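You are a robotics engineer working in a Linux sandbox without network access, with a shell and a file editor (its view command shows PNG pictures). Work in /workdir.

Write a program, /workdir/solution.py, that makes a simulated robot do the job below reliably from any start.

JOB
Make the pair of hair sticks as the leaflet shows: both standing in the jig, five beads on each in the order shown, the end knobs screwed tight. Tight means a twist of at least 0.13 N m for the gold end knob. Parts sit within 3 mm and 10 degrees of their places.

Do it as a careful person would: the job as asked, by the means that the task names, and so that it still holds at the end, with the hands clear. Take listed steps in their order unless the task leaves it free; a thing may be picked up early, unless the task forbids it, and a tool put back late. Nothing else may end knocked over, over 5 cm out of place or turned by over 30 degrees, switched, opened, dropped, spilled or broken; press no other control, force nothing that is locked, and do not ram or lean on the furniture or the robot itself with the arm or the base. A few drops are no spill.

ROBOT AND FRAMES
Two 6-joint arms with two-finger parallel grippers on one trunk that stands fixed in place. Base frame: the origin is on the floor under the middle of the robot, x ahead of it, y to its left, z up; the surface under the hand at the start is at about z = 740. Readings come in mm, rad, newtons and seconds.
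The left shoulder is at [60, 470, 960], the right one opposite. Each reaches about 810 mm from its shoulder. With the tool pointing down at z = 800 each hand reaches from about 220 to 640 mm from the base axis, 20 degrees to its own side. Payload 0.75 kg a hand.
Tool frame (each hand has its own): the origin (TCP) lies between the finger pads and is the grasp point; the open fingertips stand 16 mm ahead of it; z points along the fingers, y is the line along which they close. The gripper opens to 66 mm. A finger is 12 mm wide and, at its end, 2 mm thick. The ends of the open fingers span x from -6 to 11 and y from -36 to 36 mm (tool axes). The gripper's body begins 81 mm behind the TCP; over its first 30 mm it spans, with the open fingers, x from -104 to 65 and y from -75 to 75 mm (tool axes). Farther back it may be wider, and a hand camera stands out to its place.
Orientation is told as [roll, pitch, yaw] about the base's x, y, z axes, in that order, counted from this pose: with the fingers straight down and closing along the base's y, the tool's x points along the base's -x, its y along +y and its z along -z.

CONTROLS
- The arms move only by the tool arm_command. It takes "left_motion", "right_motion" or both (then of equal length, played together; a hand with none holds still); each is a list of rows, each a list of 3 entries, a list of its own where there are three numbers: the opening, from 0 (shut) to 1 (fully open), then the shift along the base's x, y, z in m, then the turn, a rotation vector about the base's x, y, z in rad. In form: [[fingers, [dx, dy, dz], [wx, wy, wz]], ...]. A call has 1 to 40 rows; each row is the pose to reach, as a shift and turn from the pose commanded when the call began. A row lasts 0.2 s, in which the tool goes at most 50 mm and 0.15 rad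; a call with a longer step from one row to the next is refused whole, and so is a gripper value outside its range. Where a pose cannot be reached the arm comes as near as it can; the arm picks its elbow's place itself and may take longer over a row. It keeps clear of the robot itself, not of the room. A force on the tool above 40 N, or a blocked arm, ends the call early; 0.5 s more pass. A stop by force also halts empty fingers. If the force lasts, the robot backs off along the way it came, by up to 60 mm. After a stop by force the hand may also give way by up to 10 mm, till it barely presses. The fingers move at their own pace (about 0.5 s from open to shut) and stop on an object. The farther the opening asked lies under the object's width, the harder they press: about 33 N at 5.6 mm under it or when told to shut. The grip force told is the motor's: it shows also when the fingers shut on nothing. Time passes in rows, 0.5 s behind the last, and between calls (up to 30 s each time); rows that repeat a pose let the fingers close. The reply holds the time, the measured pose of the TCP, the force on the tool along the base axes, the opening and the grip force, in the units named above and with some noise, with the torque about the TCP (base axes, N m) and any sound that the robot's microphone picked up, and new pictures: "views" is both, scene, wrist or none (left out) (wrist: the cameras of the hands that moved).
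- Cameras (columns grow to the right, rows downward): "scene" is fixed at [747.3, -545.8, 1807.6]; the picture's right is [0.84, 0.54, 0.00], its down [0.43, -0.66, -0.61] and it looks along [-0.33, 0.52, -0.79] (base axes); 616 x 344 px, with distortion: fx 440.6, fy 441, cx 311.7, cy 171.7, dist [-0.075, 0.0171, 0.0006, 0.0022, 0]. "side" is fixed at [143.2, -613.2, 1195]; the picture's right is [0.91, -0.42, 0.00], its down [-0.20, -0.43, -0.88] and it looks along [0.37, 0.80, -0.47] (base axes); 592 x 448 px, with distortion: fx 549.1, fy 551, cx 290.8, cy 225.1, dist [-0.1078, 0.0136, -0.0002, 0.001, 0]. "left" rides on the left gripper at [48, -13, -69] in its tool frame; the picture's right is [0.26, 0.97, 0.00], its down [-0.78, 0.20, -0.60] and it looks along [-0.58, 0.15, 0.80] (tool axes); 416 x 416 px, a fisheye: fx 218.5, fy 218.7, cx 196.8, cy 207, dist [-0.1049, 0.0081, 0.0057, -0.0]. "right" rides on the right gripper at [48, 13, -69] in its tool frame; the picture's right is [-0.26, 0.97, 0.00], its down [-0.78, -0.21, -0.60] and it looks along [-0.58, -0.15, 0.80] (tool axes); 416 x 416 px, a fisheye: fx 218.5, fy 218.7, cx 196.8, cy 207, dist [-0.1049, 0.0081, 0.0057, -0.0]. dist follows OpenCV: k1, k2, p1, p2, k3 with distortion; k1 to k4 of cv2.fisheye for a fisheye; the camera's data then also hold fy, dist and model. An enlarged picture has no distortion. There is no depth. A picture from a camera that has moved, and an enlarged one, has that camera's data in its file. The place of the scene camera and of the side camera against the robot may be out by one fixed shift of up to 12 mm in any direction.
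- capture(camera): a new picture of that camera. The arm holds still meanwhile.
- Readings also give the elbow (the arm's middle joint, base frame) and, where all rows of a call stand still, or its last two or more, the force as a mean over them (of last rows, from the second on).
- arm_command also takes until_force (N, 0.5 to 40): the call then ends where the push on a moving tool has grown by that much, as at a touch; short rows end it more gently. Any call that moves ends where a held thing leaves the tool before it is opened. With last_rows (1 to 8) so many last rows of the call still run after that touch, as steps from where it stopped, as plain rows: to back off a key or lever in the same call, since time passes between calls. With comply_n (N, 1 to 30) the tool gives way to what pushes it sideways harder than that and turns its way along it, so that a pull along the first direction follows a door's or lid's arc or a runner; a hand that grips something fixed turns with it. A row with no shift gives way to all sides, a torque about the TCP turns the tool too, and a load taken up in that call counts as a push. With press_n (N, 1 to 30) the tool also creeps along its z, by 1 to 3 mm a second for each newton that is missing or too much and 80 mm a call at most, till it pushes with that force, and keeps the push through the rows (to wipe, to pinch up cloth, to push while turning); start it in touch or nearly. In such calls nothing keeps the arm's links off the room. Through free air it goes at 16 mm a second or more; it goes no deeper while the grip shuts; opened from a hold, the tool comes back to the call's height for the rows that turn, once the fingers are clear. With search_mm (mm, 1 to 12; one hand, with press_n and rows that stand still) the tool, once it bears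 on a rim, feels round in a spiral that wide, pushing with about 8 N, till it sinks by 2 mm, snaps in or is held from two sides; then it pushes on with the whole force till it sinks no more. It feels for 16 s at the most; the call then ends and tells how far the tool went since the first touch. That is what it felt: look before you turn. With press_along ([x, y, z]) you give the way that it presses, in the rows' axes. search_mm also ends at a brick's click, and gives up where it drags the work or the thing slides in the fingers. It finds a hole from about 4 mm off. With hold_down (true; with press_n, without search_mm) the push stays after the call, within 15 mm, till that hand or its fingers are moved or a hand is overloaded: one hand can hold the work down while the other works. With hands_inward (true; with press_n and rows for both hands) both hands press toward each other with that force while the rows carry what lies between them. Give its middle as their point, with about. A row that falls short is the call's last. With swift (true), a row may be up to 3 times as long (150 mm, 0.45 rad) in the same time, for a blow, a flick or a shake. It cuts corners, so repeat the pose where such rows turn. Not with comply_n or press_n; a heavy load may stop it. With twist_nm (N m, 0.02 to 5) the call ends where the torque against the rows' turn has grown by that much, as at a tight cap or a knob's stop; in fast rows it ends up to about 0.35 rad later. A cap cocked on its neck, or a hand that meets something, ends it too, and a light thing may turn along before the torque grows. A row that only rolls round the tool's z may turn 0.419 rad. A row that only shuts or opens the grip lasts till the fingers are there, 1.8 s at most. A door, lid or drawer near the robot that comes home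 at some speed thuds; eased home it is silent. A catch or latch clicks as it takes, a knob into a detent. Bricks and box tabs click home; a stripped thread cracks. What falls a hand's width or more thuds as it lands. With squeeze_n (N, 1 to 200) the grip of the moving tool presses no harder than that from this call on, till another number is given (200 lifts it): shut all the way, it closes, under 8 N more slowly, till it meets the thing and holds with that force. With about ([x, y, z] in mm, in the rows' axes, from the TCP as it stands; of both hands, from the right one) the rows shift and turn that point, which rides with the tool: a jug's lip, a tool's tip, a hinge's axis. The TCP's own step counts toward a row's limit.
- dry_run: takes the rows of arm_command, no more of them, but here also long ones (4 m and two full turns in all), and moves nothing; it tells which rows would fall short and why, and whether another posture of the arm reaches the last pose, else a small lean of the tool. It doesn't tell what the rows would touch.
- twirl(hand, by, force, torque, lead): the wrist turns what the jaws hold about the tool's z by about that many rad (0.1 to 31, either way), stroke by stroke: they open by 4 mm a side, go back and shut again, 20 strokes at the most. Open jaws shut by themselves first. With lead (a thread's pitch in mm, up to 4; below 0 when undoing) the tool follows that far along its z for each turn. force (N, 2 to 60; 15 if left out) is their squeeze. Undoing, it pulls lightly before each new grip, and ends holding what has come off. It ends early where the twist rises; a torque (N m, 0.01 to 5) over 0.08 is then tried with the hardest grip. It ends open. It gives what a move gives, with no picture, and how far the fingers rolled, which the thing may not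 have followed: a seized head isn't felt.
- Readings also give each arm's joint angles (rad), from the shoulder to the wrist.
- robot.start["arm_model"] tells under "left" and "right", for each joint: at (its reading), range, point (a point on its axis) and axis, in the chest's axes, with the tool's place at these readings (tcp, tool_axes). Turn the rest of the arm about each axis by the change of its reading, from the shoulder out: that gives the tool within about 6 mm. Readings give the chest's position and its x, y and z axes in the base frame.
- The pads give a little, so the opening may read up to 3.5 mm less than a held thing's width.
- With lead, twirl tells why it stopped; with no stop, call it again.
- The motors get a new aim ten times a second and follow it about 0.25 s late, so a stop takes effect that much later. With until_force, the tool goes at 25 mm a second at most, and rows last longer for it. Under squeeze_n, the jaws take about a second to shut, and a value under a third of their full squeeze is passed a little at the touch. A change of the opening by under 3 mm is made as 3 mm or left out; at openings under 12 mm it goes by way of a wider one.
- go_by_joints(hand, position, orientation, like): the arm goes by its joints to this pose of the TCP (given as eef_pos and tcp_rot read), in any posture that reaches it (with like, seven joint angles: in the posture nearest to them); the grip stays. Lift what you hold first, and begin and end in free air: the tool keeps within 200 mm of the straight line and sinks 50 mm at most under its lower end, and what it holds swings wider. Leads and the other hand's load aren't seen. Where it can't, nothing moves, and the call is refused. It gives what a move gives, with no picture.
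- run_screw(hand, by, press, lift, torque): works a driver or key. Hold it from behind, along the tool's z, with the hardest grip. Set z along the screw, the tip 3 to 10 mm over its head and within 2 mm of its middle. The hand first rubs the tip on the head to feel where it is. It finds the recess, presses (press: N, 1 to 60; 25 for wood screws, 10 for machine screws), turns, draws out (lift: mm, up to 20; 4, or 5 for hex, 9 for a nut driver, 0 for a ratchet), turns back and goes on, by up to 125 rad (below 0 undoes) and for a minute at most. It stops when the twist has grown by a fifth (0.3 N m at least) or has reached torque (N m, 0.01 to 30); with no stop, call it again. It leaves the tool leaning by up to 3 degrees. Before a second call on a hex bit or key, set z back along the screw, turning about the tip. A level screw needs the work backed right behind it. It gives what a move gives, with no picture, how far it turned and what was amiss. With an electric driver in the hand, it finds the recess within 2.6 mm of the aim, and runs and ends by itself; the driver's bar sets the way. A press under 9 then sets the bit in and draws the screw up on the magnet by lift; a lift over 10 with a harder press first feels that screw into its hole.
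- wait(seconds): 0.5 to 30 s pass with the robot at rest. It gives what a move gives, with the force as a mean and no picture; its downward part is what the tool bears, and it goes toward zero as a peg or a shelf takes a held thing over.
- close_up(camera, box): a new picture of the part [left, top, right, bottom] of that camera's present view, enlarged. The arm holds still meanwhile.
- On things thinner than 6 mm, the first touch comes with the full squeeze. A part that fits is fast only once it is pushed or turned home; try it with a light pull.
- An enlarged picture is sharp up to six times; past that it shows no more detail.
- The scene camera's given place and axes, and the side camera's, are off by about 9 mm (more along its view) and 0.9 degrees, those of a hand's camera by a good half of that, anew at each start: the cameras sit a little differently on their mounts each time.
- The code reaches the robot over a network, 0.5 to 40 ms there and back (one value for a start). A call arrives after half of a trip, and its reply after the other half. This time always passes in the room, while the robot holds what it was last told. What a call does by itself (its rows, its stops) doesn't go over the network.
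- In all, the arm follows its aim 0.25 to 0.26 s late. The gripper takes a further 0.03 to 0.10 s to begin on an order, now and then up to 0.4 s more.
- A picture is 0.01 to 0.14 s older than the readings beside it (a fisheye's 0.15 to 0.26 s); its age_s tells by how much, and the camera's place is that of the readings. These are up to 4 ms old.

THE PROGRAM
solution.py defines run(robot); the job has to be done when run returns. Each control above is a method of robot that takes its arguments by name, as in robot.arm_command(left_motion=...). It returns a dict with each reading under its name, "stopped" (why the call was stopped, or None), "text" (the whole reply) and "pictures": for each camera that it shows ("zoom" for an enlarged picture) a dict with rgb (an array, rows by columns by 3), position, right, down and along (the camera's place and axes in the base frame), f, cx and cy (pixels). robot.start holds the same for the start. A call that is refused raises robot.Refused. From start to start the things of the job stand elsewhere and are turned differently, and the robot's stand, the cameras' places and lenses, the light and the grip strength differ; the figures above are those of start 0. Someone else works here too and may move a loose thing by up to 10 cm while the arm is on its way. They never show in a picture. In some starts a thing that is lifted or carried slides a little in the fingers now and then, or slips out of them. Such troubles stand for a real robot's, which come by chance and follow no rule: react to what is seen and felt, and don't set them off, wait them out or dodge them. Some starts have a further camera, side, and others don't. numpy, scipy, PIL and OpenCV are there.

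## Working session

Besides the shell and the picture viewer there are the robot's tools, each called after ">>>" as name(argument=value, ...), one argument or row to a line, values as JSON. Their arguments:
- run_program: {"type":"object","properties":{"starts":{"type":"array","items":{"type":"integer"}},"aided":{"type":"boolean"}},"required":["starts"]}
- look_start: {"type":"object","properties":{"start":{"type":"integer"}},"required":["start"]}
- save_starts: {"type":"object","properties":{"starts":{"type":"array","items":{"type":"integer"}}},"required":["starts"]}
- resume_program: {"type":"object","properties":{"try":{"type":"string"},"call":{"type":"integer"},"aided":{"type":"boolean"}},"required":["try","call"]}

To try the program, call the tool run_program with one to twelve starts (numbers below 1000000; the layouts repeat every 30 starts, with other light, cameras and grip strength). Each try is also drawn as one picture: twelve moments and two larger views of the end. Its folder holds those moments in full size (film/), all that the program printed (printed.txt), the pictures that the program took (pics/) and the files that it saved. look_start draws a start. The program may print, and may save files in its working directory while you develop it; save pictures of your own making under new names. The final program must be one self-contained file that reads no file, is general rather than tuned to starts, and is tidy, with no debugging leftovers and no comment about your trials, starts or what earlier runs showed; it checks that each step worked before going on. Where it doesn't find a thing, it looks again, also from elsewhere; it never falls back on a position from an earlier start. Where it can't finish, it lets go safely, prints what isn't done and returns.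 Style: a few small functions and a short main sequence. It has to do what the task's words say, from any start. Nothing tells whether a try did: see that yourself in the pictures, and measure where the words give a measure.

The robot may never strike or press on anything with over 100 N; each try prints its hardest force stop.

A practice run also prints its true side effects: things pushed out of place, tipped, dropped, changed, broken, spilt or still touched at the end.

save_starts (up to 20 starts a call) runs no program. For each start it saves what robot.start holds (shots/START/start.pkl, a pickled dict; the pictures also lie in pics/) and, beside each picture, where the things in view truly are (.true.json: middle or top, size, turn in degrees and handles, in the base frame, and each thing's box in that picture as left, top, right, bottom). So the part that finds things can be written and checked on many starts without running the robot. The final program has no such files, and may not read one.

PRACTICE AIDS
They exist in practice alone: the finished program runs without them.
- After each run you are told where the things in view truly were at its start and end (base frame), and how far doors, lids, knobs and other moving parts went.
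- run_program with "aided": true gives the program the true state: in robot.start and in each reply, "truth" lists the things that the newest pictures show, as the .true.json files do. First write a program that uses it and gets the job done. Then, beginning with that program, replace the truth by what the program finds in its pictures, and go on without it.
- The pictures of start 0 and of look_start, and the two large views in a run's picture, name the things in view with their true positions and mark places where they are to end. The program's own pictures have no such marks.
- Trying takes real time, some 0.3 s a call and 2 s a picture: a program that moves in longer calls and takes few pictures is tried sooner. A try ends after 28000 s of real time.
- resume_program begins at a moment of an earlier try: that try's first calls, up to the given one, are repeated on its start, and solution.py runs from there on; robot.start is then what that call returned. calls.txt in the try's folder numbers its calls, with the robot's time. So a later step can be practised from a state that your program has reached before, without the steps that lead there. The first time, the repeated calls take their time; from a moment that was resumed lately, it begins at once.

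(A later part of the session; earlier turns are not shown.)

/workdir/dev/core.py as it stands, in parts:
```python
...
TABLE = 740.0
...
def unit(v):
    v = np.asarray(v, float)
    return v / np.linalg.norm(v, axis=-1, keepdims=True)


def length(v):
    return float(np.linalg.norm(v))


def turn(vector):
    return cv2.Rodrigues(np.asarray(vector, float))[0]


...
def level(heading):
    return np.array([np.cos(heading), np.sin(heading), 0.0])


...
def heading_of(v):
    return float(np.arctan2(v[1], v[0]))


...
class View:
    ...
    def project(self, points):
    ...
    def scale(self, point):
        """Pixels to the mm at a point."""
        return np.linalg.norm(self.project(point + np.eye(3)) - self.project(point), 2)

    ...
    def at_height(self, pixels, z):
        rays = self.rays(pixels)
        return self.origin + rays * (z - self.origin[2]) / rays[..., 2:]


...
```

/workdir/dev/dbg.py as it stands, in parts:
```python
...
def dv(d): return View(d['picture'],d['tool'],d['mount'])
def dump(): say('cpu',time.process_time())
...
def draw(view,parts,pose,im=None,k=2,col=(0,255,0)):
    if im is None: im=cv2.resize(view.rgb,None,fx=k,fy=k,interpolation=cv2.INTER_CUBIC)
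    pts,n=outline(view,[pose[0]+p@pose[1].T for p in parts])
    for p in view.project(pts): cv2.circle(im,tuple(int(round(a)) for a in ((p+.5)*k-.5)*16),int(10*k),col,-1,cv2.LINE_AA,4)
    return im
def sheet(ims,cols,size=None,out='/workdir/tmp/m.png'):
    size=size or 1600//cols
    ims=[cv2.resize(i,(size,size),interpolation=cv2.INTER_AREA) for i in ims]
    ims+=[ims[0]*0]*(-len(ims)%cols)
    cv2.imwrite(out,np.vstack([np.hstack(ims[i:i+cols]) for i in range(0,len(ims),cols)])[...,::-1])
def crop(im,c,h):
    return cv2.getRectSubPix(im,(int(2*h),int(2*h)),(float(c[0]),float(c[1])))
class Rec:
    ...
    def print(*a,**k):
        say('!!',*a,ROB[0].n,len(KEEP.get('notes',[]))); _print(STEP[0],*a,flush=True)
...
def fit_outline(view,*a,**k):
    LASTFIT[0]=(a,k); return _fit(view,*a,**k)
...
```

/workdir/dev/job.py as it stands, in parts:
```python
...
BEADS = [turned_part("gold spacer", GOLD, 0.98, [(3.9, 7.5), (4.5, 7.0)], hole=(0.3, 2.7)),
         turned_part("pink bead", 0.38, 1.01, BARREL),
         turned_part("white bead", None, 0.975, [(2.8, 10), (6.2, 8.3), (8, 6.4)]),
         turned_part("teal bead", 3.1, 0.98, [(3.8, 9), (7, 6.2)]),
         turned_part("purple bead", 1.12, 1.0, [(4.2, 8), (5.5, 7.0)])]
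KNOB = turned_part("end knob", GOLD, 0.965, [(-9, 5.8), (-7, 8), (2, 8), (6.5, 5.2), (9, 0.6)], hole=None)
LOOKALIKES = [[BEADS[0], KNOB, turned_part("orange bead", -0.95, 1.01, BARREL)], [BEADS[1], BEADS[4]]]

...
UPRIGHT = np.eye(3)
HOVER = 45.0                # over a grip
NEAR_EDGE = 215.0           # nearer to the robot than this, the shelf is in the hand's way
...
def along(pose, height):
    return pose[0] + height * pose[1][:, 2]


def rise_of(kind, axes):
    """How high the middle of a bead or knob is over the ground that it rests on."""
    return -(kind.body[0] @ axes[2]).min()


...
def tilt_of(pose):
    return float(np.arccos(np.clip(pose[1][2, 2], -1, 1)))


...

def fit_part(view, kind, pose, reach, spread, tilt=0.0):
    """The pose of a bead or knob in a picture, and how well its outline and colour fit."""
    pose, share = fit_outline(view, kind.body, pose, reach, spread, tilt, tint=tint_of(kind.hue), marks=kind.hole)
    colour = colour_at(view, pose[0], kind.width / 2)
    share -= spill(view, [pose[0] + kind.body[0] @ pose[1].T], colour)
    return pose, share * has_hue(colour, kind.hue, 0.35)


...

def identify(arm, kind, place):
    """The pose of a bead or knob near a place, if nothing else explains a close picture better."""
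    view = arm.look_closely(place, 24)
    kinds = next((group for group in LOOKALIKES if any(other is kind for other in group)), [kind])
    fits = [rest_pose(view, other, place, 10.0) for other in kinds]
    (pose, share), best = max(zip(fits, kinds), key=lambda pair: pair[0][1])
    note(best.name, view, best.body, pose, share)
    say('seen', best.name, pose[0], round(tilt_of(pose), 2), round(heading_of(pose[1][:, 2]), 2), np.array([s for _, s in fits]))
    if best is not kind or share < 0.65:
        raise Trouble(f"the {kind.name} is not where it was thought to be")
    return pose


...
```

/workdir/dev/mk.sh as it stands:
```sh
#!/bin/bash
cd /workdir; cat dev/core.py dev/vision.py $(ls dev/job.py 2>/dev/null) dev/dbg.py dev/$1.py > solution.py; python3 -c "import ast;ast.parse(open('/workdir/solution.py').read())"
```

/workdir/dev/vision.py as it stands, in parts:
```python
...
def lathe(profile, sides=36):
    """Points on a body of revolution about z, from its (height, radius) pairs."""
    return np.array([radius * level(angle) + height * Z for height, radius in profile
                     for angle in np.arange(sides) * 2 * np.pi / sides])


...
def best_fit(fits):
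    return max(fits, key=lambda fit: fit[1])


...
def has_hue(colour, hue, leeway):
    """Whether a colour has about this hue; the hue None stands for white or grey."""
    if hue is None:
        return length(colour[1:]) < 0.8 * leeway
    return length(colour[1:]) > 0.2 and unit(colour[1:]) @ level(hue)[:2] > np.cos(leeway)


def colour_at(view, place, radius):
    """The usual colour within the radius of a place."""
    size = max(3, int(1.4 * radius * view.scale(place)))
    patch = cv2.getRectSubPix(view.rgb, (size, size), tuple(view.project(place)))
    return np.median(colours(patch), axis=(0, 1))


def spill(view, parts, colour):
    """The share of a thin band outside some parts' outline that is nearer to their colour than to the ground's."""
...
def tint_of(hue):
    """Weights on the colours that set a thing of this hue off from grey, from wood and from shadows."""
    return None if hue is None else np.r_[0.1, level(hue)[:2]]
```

>>> resume_program(
  try="075_start255",
  call=439,
)

```text
start 255: the program ran to its end; ended at 4133 s after 1282 calls; force stops 0; side effects: none; picture: runs/077_start255/film.png
truly, at the start (base frame, mm): brown hair stick middle [438.0, 302.0, 764.0], turned 0.0 degrees; gold spacer bead middle [458.0, -163.0, 748.0], turned -83.0 degrees; pink barrel bead middle [397.0, -78.0, 751.0], turned -83.0 degrees; white pearl bead middle [514.0, -202.0, 752.0], turned -83.0 degrees; teal faceted bead middle [452.0, -117.0, 751.0], turned -83.0 degrees; purple drum bead middle [415.0, -215.0, 749.0], turned -83.0 degrees; brown hair stick middle [486.0, 302.0, 764.0], turned 0.0 degrees; gold spacer bead middle [496.0, -65.0, 748.0], turned -83.0 degrees; pink barrel bead middle [464.0, -209.0, 751.0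], turned -83.0 degrees; white pearl bead middle [403.0, -124.0, 752.0], turned -83.0 degrees; teal faceted bead middle [409.0, -169.0, 751.0], turned -83.0 degrees; purple drum bead middle [502.0, -111.0, 749.0], turned -83.0 degrees; gold end knob middle [591.0, 318.0, 757.0], turned -85.0 degrees; gold end knob middle [592.0, 276.0, 757.0], turned -90.0 degrees; orange barrel bead middle [447.0, -72.0, 751.0], turned -83.0 degrees; bead tray middle [455.0, -140.0, 744.0], turned -83.0 degrees
truly, at the end (base frame, mm): brown hair stick middle [522.0, 120.0, 841.0], turned 90.0 degrees; gold spacer bead middle [521.0, 40.0, 871.0], turned -125.0 degrees; pink barrel bead middle [521.0, 39.0, 883.0], turned -71.0 degrees; white pearl bead middle [396.0, 70.0, 750.0], turned 31.0 degrees; teal faceted bead middle [521.0, 39.0, 913.0], turned -28.0 degrees; purple drum bead middle [522.0, 121.0, 909.0], turned -75.0 degrees; brown hair stick middle [522.0, 40.0, 841.0], turned 86.0 degrees; gold spacer bead middle [522.0, 119.0, 871.0], turned -108.0 degrees; pink barrel bead middle [522.0, 120.0, 883.0], turned -41.0 degrees; white pearl bead middle [521.0, 39.0, 898.0], turned -70.0 degrees; teal faceted bead middle [523.0, 120.0, 897.0], turned -81.0 degrees; purple drum bead middle [521.0, 39.0, 925.0], turned 14.0 degrees; gold end knob middle [522.0, 39.0, 945.0], turned 124.0 degrees; gold end knob middle [377.0, 164.0, 748.0], turned -60.0 degrees; bead tray middle [456.0, -140.0, 744.0], turned -83.0 degrees; green faceted bead middle [508.0, -156.0, 751.0], turned -83.0 degrees
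9 Trying again: the white bead does not lie as it did.
9 Trying again: there is no room to move the white bead.
9 Trying again: the white bead does not lie as it did.
9 Trying again: the white bead does not lie as it did.
9 Trying again: the white bead does not lie as it did.
9 Trying again: the white bead does not lie as it did.
9 Trying again: no loose white bead is to be seen.
9 Trying again: no loose white bead is to be seen.
9 FAILED threading the left white bead
9 END 1655.1
10 END 1959.8
11 Trying again: the teal bead is not on its pin.
11 Trying again: no loose teal bead is to be seen.
11 Trying again: no loose teal bead is to be seen.
11 Trying again: no loose teal bead is to be seen.
11 Trying again: no loose teal bead is to be seen.
11 Trying again: no loose teal bead is to be seen.
11 Trying again: no loose teal bead is to be seen.
11 Trying again: no loose teal bead is to be seen.
11 FAILED threading the left teal bead
11 END 2747.7
12 END 3055.9
13 Trying again: the purple bead is not on its pin.
13 Trying again: no loose purple bead is to be seen.
13 Trying again: no loose purple bead is to be seen.
13 Trying again: no loose purple bead is to be seen.
13 Trying again: no loose purple bead is to be seen.
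13 Trying again: no loose purple bead is to be seen.
13 Trying again: no loose purple bead is to be seen.
13 Trying again: no loose purple bead is to be seen.
13 FAILED threading the left purple bead
13 END 3822.7
```

```bash
cd /workdir; cp runs/075_start240/solution.py solution.py; sed -n 1,75p runs/077_start255/say.txt | cut -c1-170; echo ...; grep -E 'LAID|PLANT|MOVE|===' runs/077_start255/say.txt | cut -c1-170 | tail -32
```

```text
matches 1531 [-0.    1.66  5.07 -8.07  2.54 30.7 ]
matches 2786 [ -0.    -0.01  -1.78  -1.9  -22.2    3.46]
old slot [520.39  42.37 820.57] 0.99
old slot [520.45 122.08 819.59] 0.99
old slot [520.81  42.68 819.48] 0.99
old slot [520.59 122.45 819.69] 0.98
old slot [527.08  40.82 819.77] 0.99
old slot [527.   121.24 819.54] 0.98
old slot [527.31  40.81 819.83] 0.99
old slot [526.9  120.73 820.24] 0.99
frames [520.89  82.13 818.74] [526.93  80.67 820.19] [-4.63  7.71]
slots [[523.02  44.21 818.95]
 [522.35 124.34 819.05]]
=== 9 threading the left white bead 1097.9 499 0
seen white bead [548.22 -19.58 749.39] 1.57 -1.66 [0.79]
MOVE white bead [548.22 -19.58 749.39] tilt 1.57 right across 0.39 leans 0.6 0.6 to [396.  72. 740.]
seen white bead [548.18 -19.43 749.51] 1.57 -2.3 [0.79]
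!! Trying again: the white bead does not lie as it did. 510 3
seen white bead [548.34 -20.15 749.9 ] 1.57 -1.14 [0.84]
!! Trying again: there is no room to move the white bead. 521 6
seen white bead [548.1  -19.94 750.01] 1.57 -1.2 [0.84]
MOVE white bead [548.1  -19.94 750.01] tilt 1.57 right across 0.92 leans 0.6 0.6 to [396.  72. 740.]
seen white bead [548.96 -18.95 749.02] 0.0 0.0 [0.77]
!! Trying again: the white bead does not lie as it did. 534 10
seen white bead [548.32 -19.66 749.59] 1.57 -0.31 [0.8]
MOVE white bead [548.32 -19.66 749.59] tilt 1.57 right across 1.0 leans 0.6 0.6 to [396.  72. 740.]
seen white bead [548.1  -20.18 750.01] 1.57 -1.18 [0.82]
!! Trying again: the white bead does not lie as it did. 547 14
seen white bead [548.3  -20.11 749.8 ] 1.57 -1.18 [0.81]
MOVE white bead [548.3  -20.11 749.8 ] tilt 1.57 right across 0.92 leans 0.45 0.45 to [396.  72. 740.]
seen white bead [548.5  -18.95 749.08] 1.57 -2.58 [0.77]
!! Trying again: the white bead does not lie as it did. 560 18
seen white bead [548.39 -19.55 749.38] 1.57 -2.63 [0.8]
MOVE white bead [548.39 -19.55 749.38] tilt 1.57 right across 0.39 leans 0.6 0.6 to [396.  72. 740.]
seen white bead [548.58 -19.5  749.02] 1.57 0.42 [0.8]
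near [548.58 -19.29 749.21] 0.71
at [ 0.1  -0.64  0.06] [1.95 0.51 9.23]
held [1.95 0.   9.23] [1.49 0.79 9.62] [0.91 0.42 0.  ] 0.64 18.3
put [ 1.19  0.87 -0.48] [ 1.8  3.3 -0.4]
seen white bead [395.81  72.05 748.67] 1.57 1.1 [0.8]
MOVE white bead [395.81  72.05 748.67] tilt 1.57 left across 0.0 leans -0.0 -0.0 to [396.  72. 740.]
seen white bead [394.59  72.44 749.2 ] 0.0 0.0 [0.72]
!! Trying again: the white bead does not lie as it did. 594 26
seen white bead [395.98  72.17 749.56] 0.74 -0.82 [0.58]
the white bead is not where it was thought to be
!! Trying again: no loose white bead is to be seen. 648 44
seen white bead [396.63  71.69 749.37] 0.72 -0.66 [0.6]
the white bead is not where it was thought to be
!! Trying again: no loose white bead is to be seen. 708 68
!! FAILED threading the left white bead 708 68
!! END 1655.1 709 68
seen teal bead [ 454.77 -113.7   750.28] 0.0 0.0 [1.02]
seen teal bead [ 453.91 -113.78  748.66] 0.0 0.0 [1.06]
near [ 453.86 -113.89  749.19] 0.83
at [ 0.67 -0.05  1.93] [-2.02  0.64 13.95]
held [-2.02  0.   13.95] [-2.18  0.6  13.69] [ 0.   -0.01  1.  ] 0.87 16.6
put [ 1.13  0.27 -2.62] [ 0.   1.7 -0.7]
seen teal bead [ 335.65 -133.04  747.72] 1.57 -2.95 [0.8]
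LAID teal bead [ 335.65 -133.04  747.72] 1.57 -2.95
seen teal bead [ 336.37 -134.66  747.34] 1.57 0.23 [0.79]
near [ 336.08 -134.08  747.78] 0.59
at [ 0.69 -0.34  0.1 ] [ 2.72 -0.63  9.91]
held [ 2.72 -0.    9.91] [2.89 0.97 9.52] [0.97 0.23 0.03] 0.78 13.8
put [ 0.34  0.36 -0.66] [-5.2 -3.2  0.4]
seen teal bead [555.27 -34.01 748.12] 1.57 -0.81 [0.74]
PLANTED teal bead [555.27 -34.01 748.12] 1.57 -0.81
=== 10 threading the right teal bead 1757.3 752 79
seen teal bead [554.44 -34.58 749.  ] 1.57 2.28 [0.81]
MOVE teal bead [554.44 -34.58 749.  ] tilt 1.57 right across 1.0 leans 0.45 0.45 to [372.  24. 740.]
seen teal bead [555.02 -34.04 748.62] 1.57 2.3 [0.83]
near [554.64 -34.35 748.97] 0.74
at [0.57 0.42 0.93] [ 2.81  0.07 10.79]
held [ 2.81  0.   10.79] [ 3.2   0.72 10.35] [-0.67  0.74  0.01] 0.77 13.8
put [ 1.37  1.95 -0.36] [5.5 5.1 1.7]
seen teal bead [372.11  24.71 748.31] 1.57 0.66 [0.81]
...
=== 9 threading the left white bead 1097.9 499 0
MOVE white bead [548.22 -19.58 749.39] tilt 1.57 right across 0.39 leans 0.6 0.6 to [396.  72. 740.]
MOVE white bead [548.1  -19.94 750.01] tilt 1.57 right across 0.92 leans 0.6 0.6 to [396.  72. 740.]
MOVE white bead [548.32 -19.66 749.59] tilt 1.57 right across 1.0 leans 0.6 0.6 to [396.  72. 740.]
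MOVE white bead [548.3  -20.11 749.8 ] tilt 1.57 right across 0.92 leans 0.45 0.45 to [396.  72. 740.]
MOVE white bead [548.39 -19.55 749.38] tilt 1.57 right across 0.39 leans 0.6 0.6 to [396.  72. 740.]
MOVE white bead [395.81  72.05 748.67] tilt 1.57 left across 0.0 leans -0.0 -0.0 to [396.  72. 740.]
LAID teal bead [ 335.65 -133.04  747.72] 1.57 -2.95
PLANTED teal bead [555.27 -34.01 748.12] 1.57 -0.81
=== 10 threading the right teal bead 1757.3 752 79
MOVE teal bead [554.44 -34.58 749.  ] tilt 1.57 right across 1.0 leans 0.45 0.45 to [372.  24. 740.]
MOVE teal bead [372.11  24.71 748.31] tilt 1.57 left across 0.0 leans -0.6 0.67 to [372.  24. 740.]
PLANT FAILED ValueError('matmul: Input operand 0 does not have enough dimensions (has 0, gufunc core with signature (n?,k),(k,m?)->(n?,m?) requires 1)') 5, in main
=== 11 threading the left teal bead 1997.9 857 102
MOVE teal bead [ 410.72 -166.01  748.75] tilt 0.0 right across 0.0 leans 0.3 0.3 to [372.  24. 740.]
LAID purple bead [ 336.97 -130.86  746.94] 1.57 -2.87
PLANTED purple bead [560.24 -34.16 746.53] 1.57 2.29
=== 12 threading the right purple bead 2864.5 1203 128
MOVE purple bead [560.04 -34.35 746.5 ] tilt 1.57 right across 1.0 leans 0.45 0.45 to [372.  24. 740.]
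MOVE purple bead [372.2   22.06 745.49] tilt 1.57 left across 0.0 leans -0.6 0.67 to [372.  24. 740.]
=== 13 threading the left purple bead 3055.9 1283 146
MOVE purple bead [ 417.77 -211.54  748.82] tilt 0.0 right across 0.0 leans 0.3 0.3 to [372.  24. 740.]
PLANT FAILED Trouble('the end knob is not where it was thought to be') ing(held,mid+HOVER*Z,st),obst); set_down(arm,*carrying(held,mid,st)); pose=identify(arm,kind,mid)
```

```bash
cd /workdir; cat > tmp/nt.py <<'E'
import sys,pickle
exec(''.join(open(f'/workdir/dev/{n}').read() for n in ('core.py','vision.py','job.py','dbg.py')))
def load(run):
    K={}
    with open(f'/workdir/runs/{run}/K.pks','rb') as f:
        while True:
            try: n,o=pickle.load(f)
            except Exception: break
            K.setdefault(n,[]).append(o)
    return K
E
python3 - <<'E'
exec(open('/workdir/tmp/nt.py').read())
K=load('077_start255')
sel=[i for i,n in enumerate(K['notes']) if n[0]=='white bead']
print(sel,[ (i,n[0]) for i,n in enumerate(K['notes']) if 'knob' in n[0] or 'spacer' in n[0]][:12])
ims=[]
for i in sel+[j for j,n in enumerate(K['notes']) if n[0] in('end knob','gold spacer','orange bead')][:3]:
    name,v,parts,pose,share=K['notes'][i]; v=dv(v)
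    im=draw(v,parts,pose,k=1)
    if 'white' in name: im=draw(v,BEADS[2].hole,pose,im=im,k=1,col=(255,0,0))
    im=crop(im,v.project(pose[0]),17*v.scale(pose[0])); im=cv2.resize(im,(300,300)); cv2.putText(im,f'{i} {name[:5]} {share:.2f}',(5,20),0,.6,(255,255,0),2); ims.append(im)
sheet(ims,7,260)
E
grep -A8 "=== 13" runs/077_start255/say.txt | head -3; grep -B8 -A2 "PLANT FAILED Trouble" runs/077_start255/say.txt | cut -c1-150
```

```text
[1, 2, 5, 8, 9, 12, 13, 16, 17, 20, 21, 24, 25, 27, 49] [(161, 'far end knob'), (162, 'far end knob'), (163, 'far end knob'), (164, 'far end knob'), (165, 'far end knob'), (166, 'end knob'), (167, 'end knob'), (170, 'end knob'), (171, 'far end knob'), (172, 'far end knob'), (173, 'far end knob'), (174, 'far end knob')]
=== 13 threading the left purple bead 3055.9 1283 146
seen purple bead [ 417.77 -211.54  748.82] 0.0 0.0 [-0.11  1.04]
MOVE purple bead [ 417.77 -211.54  748.82] tilt 0.0 right across 0.0 leans 0.3 0.3 to [372.  24. 740.]
!! END 3822.7 1591 161
seen end knob [591.65 280.78 754.71] 0.0 0.0 [0.45 0.82 0.72]
seen end knob [589.87 280.43 758.98] 0.0 0.0 [0.5  0.87 0.51]
near [589.77 280.35 758.52] 0.78
at [0.16 0.1  2.02] [-0.89  0.19 12.48]
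held [-0.89  0.   12.48] [-0.59  0.4  12.15] [-0.01  0.01  1.  ] 0.65 14.5
put [ 1.75 -1.52 -2.05] [-0.9  2.5  1.1]
seen end knob [374.41 165.54 748.88] 1.57 -2.92 [0.5  0.64 0.53]
PLANT FAILED Trouble('the end knob is not where it was thought to be') ing(held,mid+HOVER*Z,st),obst); set_down(arm,*carrying(held,mid,st)); pose=iden
                                                                                                ~~~~~~~~^^^^^^^^^^^^^^
  File "solution.py", line 986, in identify
```

View /workdir/tmp/m.png

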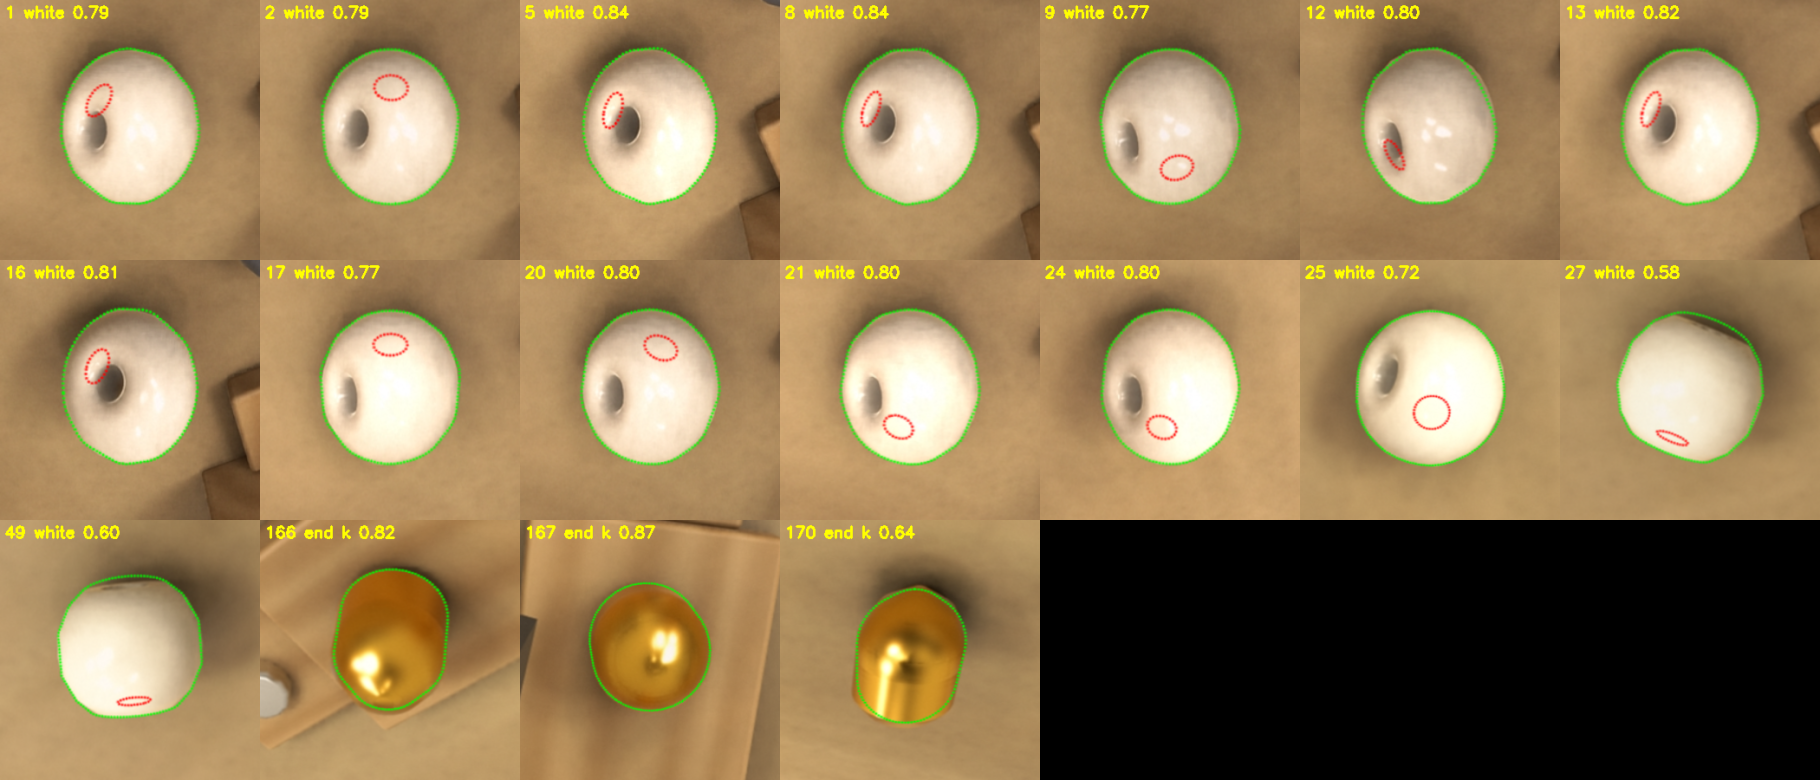

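```bash
cd /workdir; python3 - <<'E'
exec(open('/workdir/tmp/nt.py').read())
K=load('077_start255'); kind=BEADS[2]
sel=[i for i,n in enumerate(K['notes']) if n[0]=='white bead']
for i in sel:
    name,v,parts,pose,share=K['notes'][i]; v=dv(v); t=time.time()
    def hs(pose):
        top = along(pose, kind.height / 2-0.5)
        ring = np.median([colour_at(v, top + pose[1]@point, 0.6)[0] for point in lathe([(0, 5.0)], 12)])
        return ring - colour_at(v, top, 1.2)[0]
    c=[(hs((pose[0],a)),tl,heading_of(a[:,2]),a[:,2]@unit(v.origin-pose[0])) for tl in np.arange(0,2.2,0.13) for h in np.arange(0,6.28,0.13/max(np.sin(tl),.1)) for a in [turn(level(h)*tl)] if a[:,2]@unit(v.origin-pose[0])>0.1]
    b=max(c); p,s0=fit_outline(v,kind.body,pose,3.,3.,0.2)
    print(i,np.round(b,2),'outline only',round(s0,2),round(tilt_of(p),2),'spill',round(spill(v,[p[0]+kind.body[0]@p[1].T],colour_at(v,p[0],10)),2),round(time.time()-t,1))
print([(i,n[0],round(n[4],2),round(tilt_of(n[3]),2)) for i,n in enumerate(K['notes']) if n[0]=='far white bead' and n[4]>0.4])
E
ls runs | awk -F_ '{print $1}' | uniq -c | tr '\n' ' '; ls runs/*/K.pks | wc -l; du -sh runs
```

```text
1 [ 0.72  0.91 -1.6   0.9 ] outline only 0.94 1.52 spill 0.0 0.5
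2 [ 0.76  0.91 -1.57  0.91] outline only 0.96 1.61 spill 0.0 0.5
5 [ 1.    0.91 -1.57  0.97] outline only 0.95 1.54 spill 0.0 0.5
8 [ 0.84  0.91 -1.57  0.95] outline only 0.95 1.51 spill 0.0 0.5
9 [ 0.55  0.91 -1.41  0.72] outline only 0.93 0.01 spill 0.0 0.5
12 [ 0.62  0.91 -1.41  0.73] outline only 0.91 1.71 spill 0.0 0.5
13 [ 0.87  0.91 -1.57  0.95] outline only 0.95 1.5 spill 0.0 0.5
16 [ 1.04  1.04 -1.57  0.97] outline only 0.94 1.56 spill 0.0 0.6
17 [ 0.5   0.91 -1.41  0.74] outline only 0.93 1.59 spill 0.0 0.6
20 [ 0.66  0.91 -1.41  0.8 ] outline only 0.95 1.53 spill 0.0 0.6
21 [ 0.61  0.91 -1.41  0.78] outline only 0.95 1.62 spill 0.0 0.6
24 [ 0.64  0.91 -0.91  0.82] outline only 0.95 1.61 spill 0.0 0.5
25 [ 0.58  1.04 -0.97  0.73] outline only 0.9 0.03 spill 0.0 0.5
27 [0.   1.04 0.54 0.15] outline only 0.75 0.89 spill 0.0 0.6
49 [0.   1.17 0.26 0.14] outline only 0.77 0.83 spill 0.0 0.6
[(0, 'far white bead', 0.82, 1.57), (3, 'far white bead', 0.75, 0.0), (6, 'far white bead', 0.79, 1.57), (10, 'far white bead', 0.75, 0.0), (14, 'far white bead', 0.8, 1.57), (18, 'far white bead', 0.75, 1.57), (26, 'far white bead', 0.81, 1.57), (28, 'far white bead', 0.69, 0.0), (30, 'far white bead', 0.61, 1.57), (31, 'far white bead', 0.82, 1.57), (33, 'far white bead', 0.82, 1.57), (34, 'far white bead', 0.45, 1.57), (44, 'far white bead', 0.78, 1.57), (50, 'far white bead', 0.71, 0.0), (53, 'far white bead', 0.62, 1.57), (55, 'far white bead', 0.81, 1.57), (56, 'far white bead', 0.82, 1.57), (58, 'far white bead', 0.46, 1.57), (60, 'far white bead', 0.71, 0.69)]
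      1 002       1 004       1 005       1 006       2 007       2 008       1 009       1 010       1 011       2 012       1 013       1 014       3 015       1 016       1 017       1 018       1 019       1 020       1 021       1 022       1 023       1 024       1 025       1 026       1 027       1 028       1 029       1 030       1 031       1 032       1 033       1 034       1 035       1 036       1 037       1 038       1 039       1 040       3 041       8 042       8 043      12 044       1 045       1 046       1 047       1 048       1 049       1 050       1 051       1 052       1 053       1 054       1 055       1 056       1 057       1 058       1 059      12 060       1 061       1 062       1 063      12 064       1 065       1 066       1 067      12 068       1 069       3 070       1 071       1 072      12 073       1 074      12 075       1 077 88
17G	runs
```

```bash
cd /workdir; grep -H -E "^seen .*(bead|spacer|knob) \[.*\] (0\.[2-9][0-9]?|1\.[0-9]+) " runs/*/say.txt | awk -F'[/:]' '{split($4,a," "); print $2, a[2]}' | sort | uniq -c | tr '\n' ';' | cut -c1-2500
```

```text
      2 042_start61 gold;      8 042_start63 end;      1 042_start63 gold;      3 042_start65 end;      3 042_start65 gold;     14 042_start73 end;      2 043_start103 end;      9 043_start93 end;      1 044_start106 gold;      1 044_start113 end;      4 044_start123 end;      2 045_start95 end;      2 060_start125 end;      4 064_start153 end;      4 064_start155 end;      2 064_start163 end;      4 073_start213 end;      2 073_start215 end;      1 073_start225 end;      1 073_start235 white;      1 077_start255 end;      7 077_start255 purple;      7 077_start255 teal;     13 077_start255 white;
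```

```bash
cd /workdir; python3 - <<'E'
s=open('dev/job.py').read()
old=s[s.index("def fit_part("):s.index("def identify(")]
new='''def shows_hole(view, kind, pose):
    return bool(kind.hole) and unit(view.origin - pose[0]) @ pose[1][:, 2] > 0.3


def hole_contrast(view, kind, pose):
    """How much darker the middle of a bead's top is than the ring round it."""
    top = along(pose, kind.height / 2)
    ring = np.median([colour_at(view, top + pose[1] @ point, 0.6)[0] for point in lathe([(0, 5.0)], 12)])
    return float(ring - colour_at(view, top, 1.2)[0])


def fit_part(view, kind, pose, reach, spread, tilt=0.0):
    """The pose of a bead or knob in a picture, and how well its outline, its hole and its colour fit."""
    marks = kind.hole if shows_hole(view, kind, pose) else []
    pose, share = fit_outline(view, kind.body, pose, reach, spread, tilt, tint=tint_of(kind.hue), marks=marks)
    colour = colour_at(view, pose[0], kind.width / 2)
    share -= spill(view, [pose[0] + kind.body[0] @ pose[1].T], colour)
    if marks and share > 0.3:
        share += 0.3 * np.clip(hole_contrast(view, kind, pose), -0.5, 0.5)
    return pose, share * has_hue(colour, kind.hue, 0.35)


def fit_loose(view, kind, place, reach, guesses):
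    """The best fit of a bead or knob that rests on the ground, from some guesses (height of the ground, axes)."""
    def fitted(middle, axes, reach):
        tilt = np.array([axes[2, 2], axes[2, 2], 1]) * length(axes[2, :2]) / 2
        pose, share = fit_part(view, kind, (middle, axes), reach, np.array([reach, reach, 4.0]), tilt)
        return pose, share - max(0.0, abs(pose[0][2] - rise_of(kind, pose[1]) - TABLE - 3) - 8) / 20

    first = best_fit(fitted(view.at_height(view.project(place), ground + rise_of(kind, axes)), axes, reach)
                     for ground, axes in guesses)
    return best_fit([first, fitted(*first[0], 3.0)]) if tilt_of(first[0]) > 0 else first


def tilted(tilts, count):
    """Axes at these tilts, towards so many headings."""
    return [turn(level(heading) * tilt) for tilt in tilts for heading in np.arange(count) * 2 * np.pi / count]


def rest_pose(view, kind, place, reach):
    """How a bead or knob rests near a place, and how well that fits: upright, or else on its side or leaning."""
    pose, share = fit_loose(view, kind, place, reach, [(TABLE + rise, UPRIGHT) for rise in (1, 7)])
    if share > 0.82 or not has_hue(colour_at(view, pose[0], kind.width / 2), kind.hue, 0.4):
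        return pose, share
    facing = [axes for axes in tilted(np.arange(0.4, 1.7, 0.15), 36) if shows_hole(view, kind, (pose[0], axes))]
    by_hole = sorted(facing, key=lambda axes: -hole_contrast(view, kind, (pose[0], axes)))[:2]
    for guesses, doubt in ((tilted([np.pi / 2], 16), 0.03), (by_hole + tilted([1.0], 12), 0.06), (tilted([0.5], 8), 0.1)):
        fallen, fit = fit_loose(view, kind, pose[0], 6.0, [(TABLE + 3, axes) for axes in guesses])
        if fit - doubt > share and tilt_of(fallen) > 0.25:
            pose, share = fallen, fit - doubt
    return pose, share


'''
s=s.replace(old,new)
open('dev/job.py','w').write(s)
E
cat > tmp/reg.py <<'E'
import sys,pickle,glob,time
job=sys.argv[1]; out=sys.argv[2]; mode=sys.argv[3]
exec(''.join(open(f'/workdir/dev/{n}').read() for n in ('core.py','vision.py',job,'dbg.py')))
def load(run):
    K={}
    with open(f'/workdir/runs/{run}/K.pks','rb') as f:
        while True:
            try: n,o=pickle.load(f)
            except Exception: break
            K.setdefault(n,[]).append(o)
    return K
KINDS={k.name:k for k in BEADS+[KNOB]}
res={}
for RUN in sys.argv[4:]:
    K=load(RUN); rng=np.random.default_rng(0)
    for i,(name,v,parts,pose,share) in enumerate(K['notes']):
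        if name not in KINDS: continue
        noise=rng.normal(0,1.5,3)*(1,1,0)
        if mode=='fallen' and tilt_of(pose)<0.1 and share>0.82: continue
        kind=KINDS[name]; v=dv(v); t=time.time()
        kinds = next((g for g in LOOKALIKES if any(o is kind for o in g)), [kind])
        fits=[rest_pose(v,o,pose[0]+noise,10.) for o in kinds]
        (p,s),best=max(zip(fits,kinds),key=lambda q:q[0][1])
        res[RUN,i]=(name,best.name,p,s,[f[1] for f in fits],time.time()-t)
        if mode=='fallen': print(RUN,i,name[:5],'was %.2f %.2f %.2f'%(tilt_of(pose),heading_of(pose[1][:,2]),share),'| now',best.name[:5],'%.2f %.2f'%(tilt_of(p),heading_of(p[1][:,2])),np.round([f[1] for f in fits],2),'%.1fs'%(time.time()-t),flush=True)
pickle.dump(res,open(out,'wb'))
E
export OMP_NUM_THREADS=1; (python3 tmp/reg.py job.py tmp/r1.pkl fallen 077_start255 > tmp/r1.txt 2>&1 &); timeout 560 python3 tmp/reg.py job.py tmp/r2.pkl fallen 073_start213 073_start215 073_start225 073_start235 064_start153 064_start155 064_start163 060_start125 > tmp/r2.txt 2>&1; cat tmp/r1.txt tmp/r2.txt
```

```text
077_start255 1 white was 1.57 -1.66 0.79 | now white 1.07 -1.40 [0.99] 5.1s
077_start255 2 white was 1.57 -2.30 0.79 | now white 1.13 -1.32 [0.99] 4.8s
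077_start255 5 white was 1.57 -1.14 0.84 | now white 1.13 -1.33 [1.02] 4.2s
077_start255 8 white was 1.57 -1.20 0.84 | now white 1.12 -1.33 [1.01] 4.6s
077_start255 9 white was 0.00 0.00 0.77 | now white 1.57 0.80 [0.9] 5.0s
077_start255 12 white was 1.57 -0.31 0.80 | now white 1.57 0.85 [0.92] 4.9s
077_start255 13 white was 1.57 -1.18 0.82 | now white 1.07 -1.39 [1.01] 4.7s
077_start255 16 white was 1.57 -1.18 0.81 | now white 1.12 -1.33 [1.02] 4.6s
077_start255 17 white was 1.57 -2.58 0.77 | now white 1.57 0.55 [0.89] 5.0s
077_start255 20 white was 1.57 -2.63 0.80 | now white 1.06 -1.39 [0.96] 5.1s
077_start255 21 white was 1.57 0.42 0.80 | now white 1.06 -1.39 [0.96] 5.3s
077_start255 24 white was 1.57 1.10 0.80 | now white 1.01 -0.75 [0.97] 5.2s
077_start255 25 white was 0.00 0.00 0.72 | now white 1.06 -0.70 [0.88] 6.3s
077_start255 27 white was 0.74 -0.82 0.58 | now white 1.16 -0.72 [0.85] 6.5s
077_start255 49 white was 0.72 -0.66 0.60 | now white 1.16 -0.73 [0.85] 6.2s
077_start255 74 teal  was 1.57 -2.95 0.80 | now teal  1.57 -2.94 [0.95] 5.5s
077_start255 75 teal  was 1.57 0.23 0.79 | now teal  1.57 -2.91 [0.91] 5.7s
077_start255 78 teal  was 1.57 -0.81 0.74 | now teal  1.57 -0.81 [0.85] 5.8s
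077_start255 80 teal  was 1.57 2.28 0.81 | now teal  1.57 -0.86 [0.93] 5.5s
077_start255 81 teal  was 1.57 2.30 0.83 | now teal  1.57 -0.84 [0.93] 5.6s
077_start255 84 teal  was 1.57 0.66 0.81 | now teal  1.57 0.63 [0.93] 6.1s
077_start255 85 teal  was 1.57 -2.51 0.72 | now teal  1.57 -2.51 [0.83] 5.6s
077_start255 123 purpl was 1.57 -2.87 0.92 | now purpl 1.57 -2.88 [0.   1.07] 4.7s
077_start255 124 purpl was 1.57 0.26 0.87 | now purpl 1.57 0.26 [0.   0.92] 4.6s
077_start255 127 purpl was 1.57 2.29 0.86 | now purpl 1.57 2.28 [0.   0.94] 4.7s
077_start255 129 purpl was 1.57 2.28 0.90 | now purpl 1.57 2.29 [0.   0.95] 5.0s
077_start255 130 purpl was 1.57 2.30 0.87 | now purpl 1.57 -0.84 [0.   0.95] 4.6s
077_start255 133 purpl was 1.57 -2.49 0.90 | now purpl 1.57 0.65 [0.   0.94] 4.6s
077_start255 134 purpl was 1.57 -2.50 0.92 | now purpl 1.57 -2.50 [0.   0.95] 5.9s
077_start255 170 end k was 1.57 -2.92 0.64 | now end k 1.57 -2.92 [0.59 0.64 0.56] 14.9s
073_start213 183 end k was 1.57 -1.94 0.94 | now end k 1.57 -1.94 [0.58 0.94 0.  ] 16.2s
073_start213 184 end k was 1.57 -1.94 0.91 | now end k 1.57 -1.94 [0.56 0.91 0.57] 16.9s
073_start213 187 end k was 1.57 1.68 0.89 | now end k 1.57 1.68 [0.55 0.89 0.54] 17.5s
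073_start213 188 end k was 1.57 1.68 0.94 | now end k 1.57 1.68 [0.46 0.94 0.45] 17.3s
073_start215 205 end k was 0.62 2.80 0.83 | now end k 0.65 3.04 [0.61 0.86 0.47] 15.1s
073_start215 206 end k was 0.55 3.11 0.84 | now end k 0.63 2.89 [0.63 0.89 0.52] 15.1s
073_start225 59 end k was 1.57 -1.18 -0.79 | now end k 1.57 -2.75 [-0.85 -0.82 -0.87] 13.2s
073_start235 113 white was 1.57 0.81 0.84 | now white 0.00 0.00 [1.12] 0.2s
064_start153 183 end k was 1.57 -1.94 0.92 | now end k 1.57 -1.94 [0.52 0.92 0.5 ] 13.6s
064_start153 184 end k was 1.57 -1.93 0.88 | now end k 1.57 -1.93 [0.66 0.88 0.54] 13.6s
064_start153 187 end k was 1.57 1.67 0.85 | now end k 1.57 1.67 [0.56 0.85 0.52] 14.5s
064_start153 188 end k was 1.57 1.67 0.93 | now end k 1.57 1.67 [0.45 0.93 0.46] 14.9s
064_start155 205 end k was 0.58 2.70 0.82 | now end k 0.68 2.96 [0.64 0.85 0.44] 14.6s
064_start155 206 end k was 0.58 2.75 0.84 | now end k 0.66 2.97 [0.66 0.87 0.46] 14.1s
064_start155 210 end k was 0.57 2.74 0.83 | now end k 0.75 2.75 [0.68 0.87 0.48] 14.2s
064_start155 211 end k was 0.59 3.05 0.84 | now end k 0.63 2.78 [0.63 0.88 0.49] 14.7s
064_start155 214 end k was 0.00 0.00 0.79 | now end k 0.00 0.00 [0.59 0.79 0.37] 16.6s
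064_start163 183 end k was 1.57 -2.24 0.90 | now end k 1.57 -2.24 [0.54 0.91 0.44] 17.3s
064_start163 184 end k was 1.57 -2.28 0.90 | now end k 1.57 -2.28 [0.65 0.9  0.48] 14.7s
060_start125 209 end k was 0.54 3.01 0.85 | now end k 0.64 3.01 [0.64 0.89 0.46] 16.1s
060_start125 210 end k was 0.52 -3.11 0.86 | now end k 0.64 3.14 [0.73 0.9  0.52] 15.6s
060_start125 213 end k was 0.00 0.00 0.81 | now end k 0.00 0.00 [0.58 0.81 0.37] 16.6s
```

```bash
cd /workdir; python3 - <<'E'
s=open('dev/job.py').read()
old=s[s.index("def tilted("):s.index("def identify(")]
new='''def tilted(tilts, count):
    """Axes at these tilts, towards so many headings."""
    return [turn(level(heading) * tilt) for tilt in tilts for heading in np.arange(count) * 2 * np.pi / count]


def fallen_guesses(view, kind, middle):
    """Groups of axes that a fallen bead or knob may have, each with the doubt in it; a hole that shows comes first."""
    holes = [(axes, hole_contrast(view, kind, (middle, axes))) for axes in tilted(np.arange(0.4, 1.7, 0.15), 36)
             if shows_hole(view, kind, (middle, axes))]
    clear = [hole for hole in holes if hole[1] > 0.35]
    by_hole = [([best_fit(clear)[0]], 0.03)] if clear else []
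    return by_hole + [(tilted([np.pi / 2], 16), 0.03), (tilted([0.5], 8), 0.1), (tilted([1.0], 12), 0.1)]


def rest_pose(view, kind, place, reach):
    """How a bead or knob rests near a place, and how well that fits: upright, or else on its side or leaning."""
    pose, share = fit_loose(view, kind, place, reach, [(TABLE + rise, UPRIGHT) for rise in (1, 7)])
    if share < GOOD_FIT and has_hue(colour_at(view, pose[0], kind.width / 2), kind.hue, 0.4):
        for guesses, doubt in fallen_guesses(view, kind, pose[0]):
            fallen, fit = fit_loose(view, kind, pose[0], 6.0, [(TABLE + 3, axes) for axes in guesses])
            if fit - doubt > share and tilt_of(fallen) > 0.25:
                pose, share = fallen, fit - doubt
            if share > GOOD_FIT:
                break
    return pose, share


'''
s=s.replace(old,new)
s=s.replace("HOVER = 45.0 ","GOOD_FIT = 0.82             # an outline that fits so well needs no other explanation\nHOVER = 45.0 ",1)
open('dev/job.py','w').write(s)
E
export OMP_NUM_THREADS=1; (python3 tmp/reg.py job.py tmp/r1.pkl fallen 077_start255 > tmp/r1.txt 2>&1 &); timeout 560 python3 tmp/reg.py job.py tmp/r2.pkl fallen 073_start215 064_start155 060_start125 064_start163 > tmp/r2.txt 2>&1; cat tmp/r1.txt tmp/r2.txt
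```

```text
077_start255 1 white was 1.57 -1.66 0.79 | now white 1.07 -1.40 [1.01] 0.6s
077_start255 2 white was 1.57 -2.30 0.79 | now white 1.12 -1.32 [1.02] 0.7s
077_start255 5 white was 1.57 -1.14 0.84 | now white 1.12 -1.33 [1.03] 0.7s
077_start255 8 white was 1.57 -1.20 0.84 | now white 1.12 -1.33 [1.04] 0.6s
077_start255 9 white was 0.00 0.00 0.77 | now white 1.03 -1.21 [0.91] 0.8s
077_start255 12 white was 1.57 -0.31 0.80 | now white 1.00 -1.05 [0.9] 0.7s
077_start255 13 white was 1.57 -1.18 0.82 | now white 1.06 -1.39 [1.04] 0.7s
077_start255 16 white was 1.57 -1.18 0.81 | now white 1.11 -1.34 [1.05] 0.6s
077_start255 17 white was 1.57 -2.58 0.77 | now white 1.15 -1.30 [0.89] 0.8s
077_start255 20 white was 1.57 -2.63 0.80 | now white 1.04 -1.34 [0.98] 0.8s
077_start255 21 white was 1.57 0.42 0.80 | now white 1.05 -1.40 [1.] 0.8s
077_start255 24 white was 1.57 1.10 0.80 | now white 1.02 -0.75 [1.01] 0.7s
077_start255 25 white was 0.00 0.00 0.72 | now white 1.17 -0.71 [0.91] 0.9s
077_start255 27 white was 0.74 -0.82 0.58 | now white 1.16 -0.72 [0.81] 5.6s
077_start255 49 white was 0.72 -0.66 0.60 | now white 1.16 -0.73 [0.81] 5.9s
077_start255 74 teal  was 1.57 -2.95 0.80 | now teal  1.55 -2.95 [0.94] 0.7s
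077_start255 75 teal  was 1.57 0.23 0.79 | now teal  1.57 -2.91 [0.91] 3.0s
077_start255 78 teal  was 1.57 -0.81 0.74 | now teal  1.57 -0.81 [0.85] 2.5s
077_start255 80 teal  was 1.57 2.28 0.81 | now teal  1.57 -0.86 [0.93] 2.4s
077_start255 81 teal  was 1.57 2.30 0.83 | now teal  1.57 -0.84 [0.93] 2.4s
077_start255 84 teal  was 1.57 0.66 0.81 | now teal  1.57 0.63 [0.93] 2.4s
077_start255 85 teal  was 1.57 -2.51 0.72 | now teal  1.57 -2.51 [0.83] 2.7s
077_start255 123 purpl was 1.57 -2.87 0.92 | now purpl 1.51 -2.89 [0.   1.08] 1.0s
077_start255 124 purpl was 1.57 0.26 0.87 | now purpl 1.57 0.26 [0.   0.92] 2.3s
077_start255 127 purpl was 1.57 2.29 0.86 | now purpl 1.57 2.28 [0.   0.94] 2.5s
077_start255 129 purpl was 1.57 2.28 0.90 | now purpl 1.57 2.29 [0.   0.95] 2.8s
077_start255 130 purpl was 1.57 2.30 0.87 | now purpl 1.57 -0.84 [0.   0.95] 2.8s
077_start255 133 purpl was 1.57 -2.49 0.90 | now purpl 1.57 0.65 [0.   0.94] 2.8s
077_start255 134 purpl was 1.57 -2.50 0.92 | now purpl 1.57 -2.50 [0.   0.95] 2.9s
077_start255 170 end k was 1.57 -2.92 0.64 | now end k 1.57 -2.92 [0.59 0.64 0.57] 17.0s
073_start215 205 end k was 0.62 2.80 0.83 | now end k 0.62 2.80 [0.61 0.83 0.47] 14.5s
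073_start215 206 end k was 0.55 3.11 0.84 | now end k 0.54 3.05 [0.63 0.85 0.52] 13.5s
064_start155 205 end k was 0.58 2.70 0.82 | now end k 0.68 2.96 [0.64 0.82 0.44] 14.6s
064_start155 206 end k was 0.58 2.75 0.84 | now end k 0.58 2.75 [0.62 0.84 0.46] 13.7s
064_start155 210 end k was 0.57 2.74 0.83 | now end k 0.57 2.74 [0.64 0.83 0.48] 12.9s
064_start155 211 end k was 0.59 3.05 0.84 | now end k 0.61 2.78 [0.63 0.84 0.49] 13.2s
064_start155 214 end k was 0.00 0.00 0.79 | now end k 0.00 0.00 [0.51 0.79 0.34] 16.6s
060_start125 209 end k was 0.54 3.01 0.85 | now end k 0.53 3.00 [0.58 0.85 0.46] 13.3s
060_start125 210 end k was 0.52 -3.11 0.86 | now end k 0.52 -3.11 [0.66 0.86 0.48] 13.3s
060_start125 213 end k was 0.00 0.00 0.81 | now end k 0.00 0.00 [0.54 0.81 0.35] 16.9s
064_start163 183 end k was 1.57 -2.24 0.90 | now end k 1.57 -2.24 [0.51 0.91 0.4 ] 13.3s
064_start163 184 end k was 1.57 -2.28 0.90 | now end k 1.57 -2.28 [0.65 0.9  0.48] 10.9s
```

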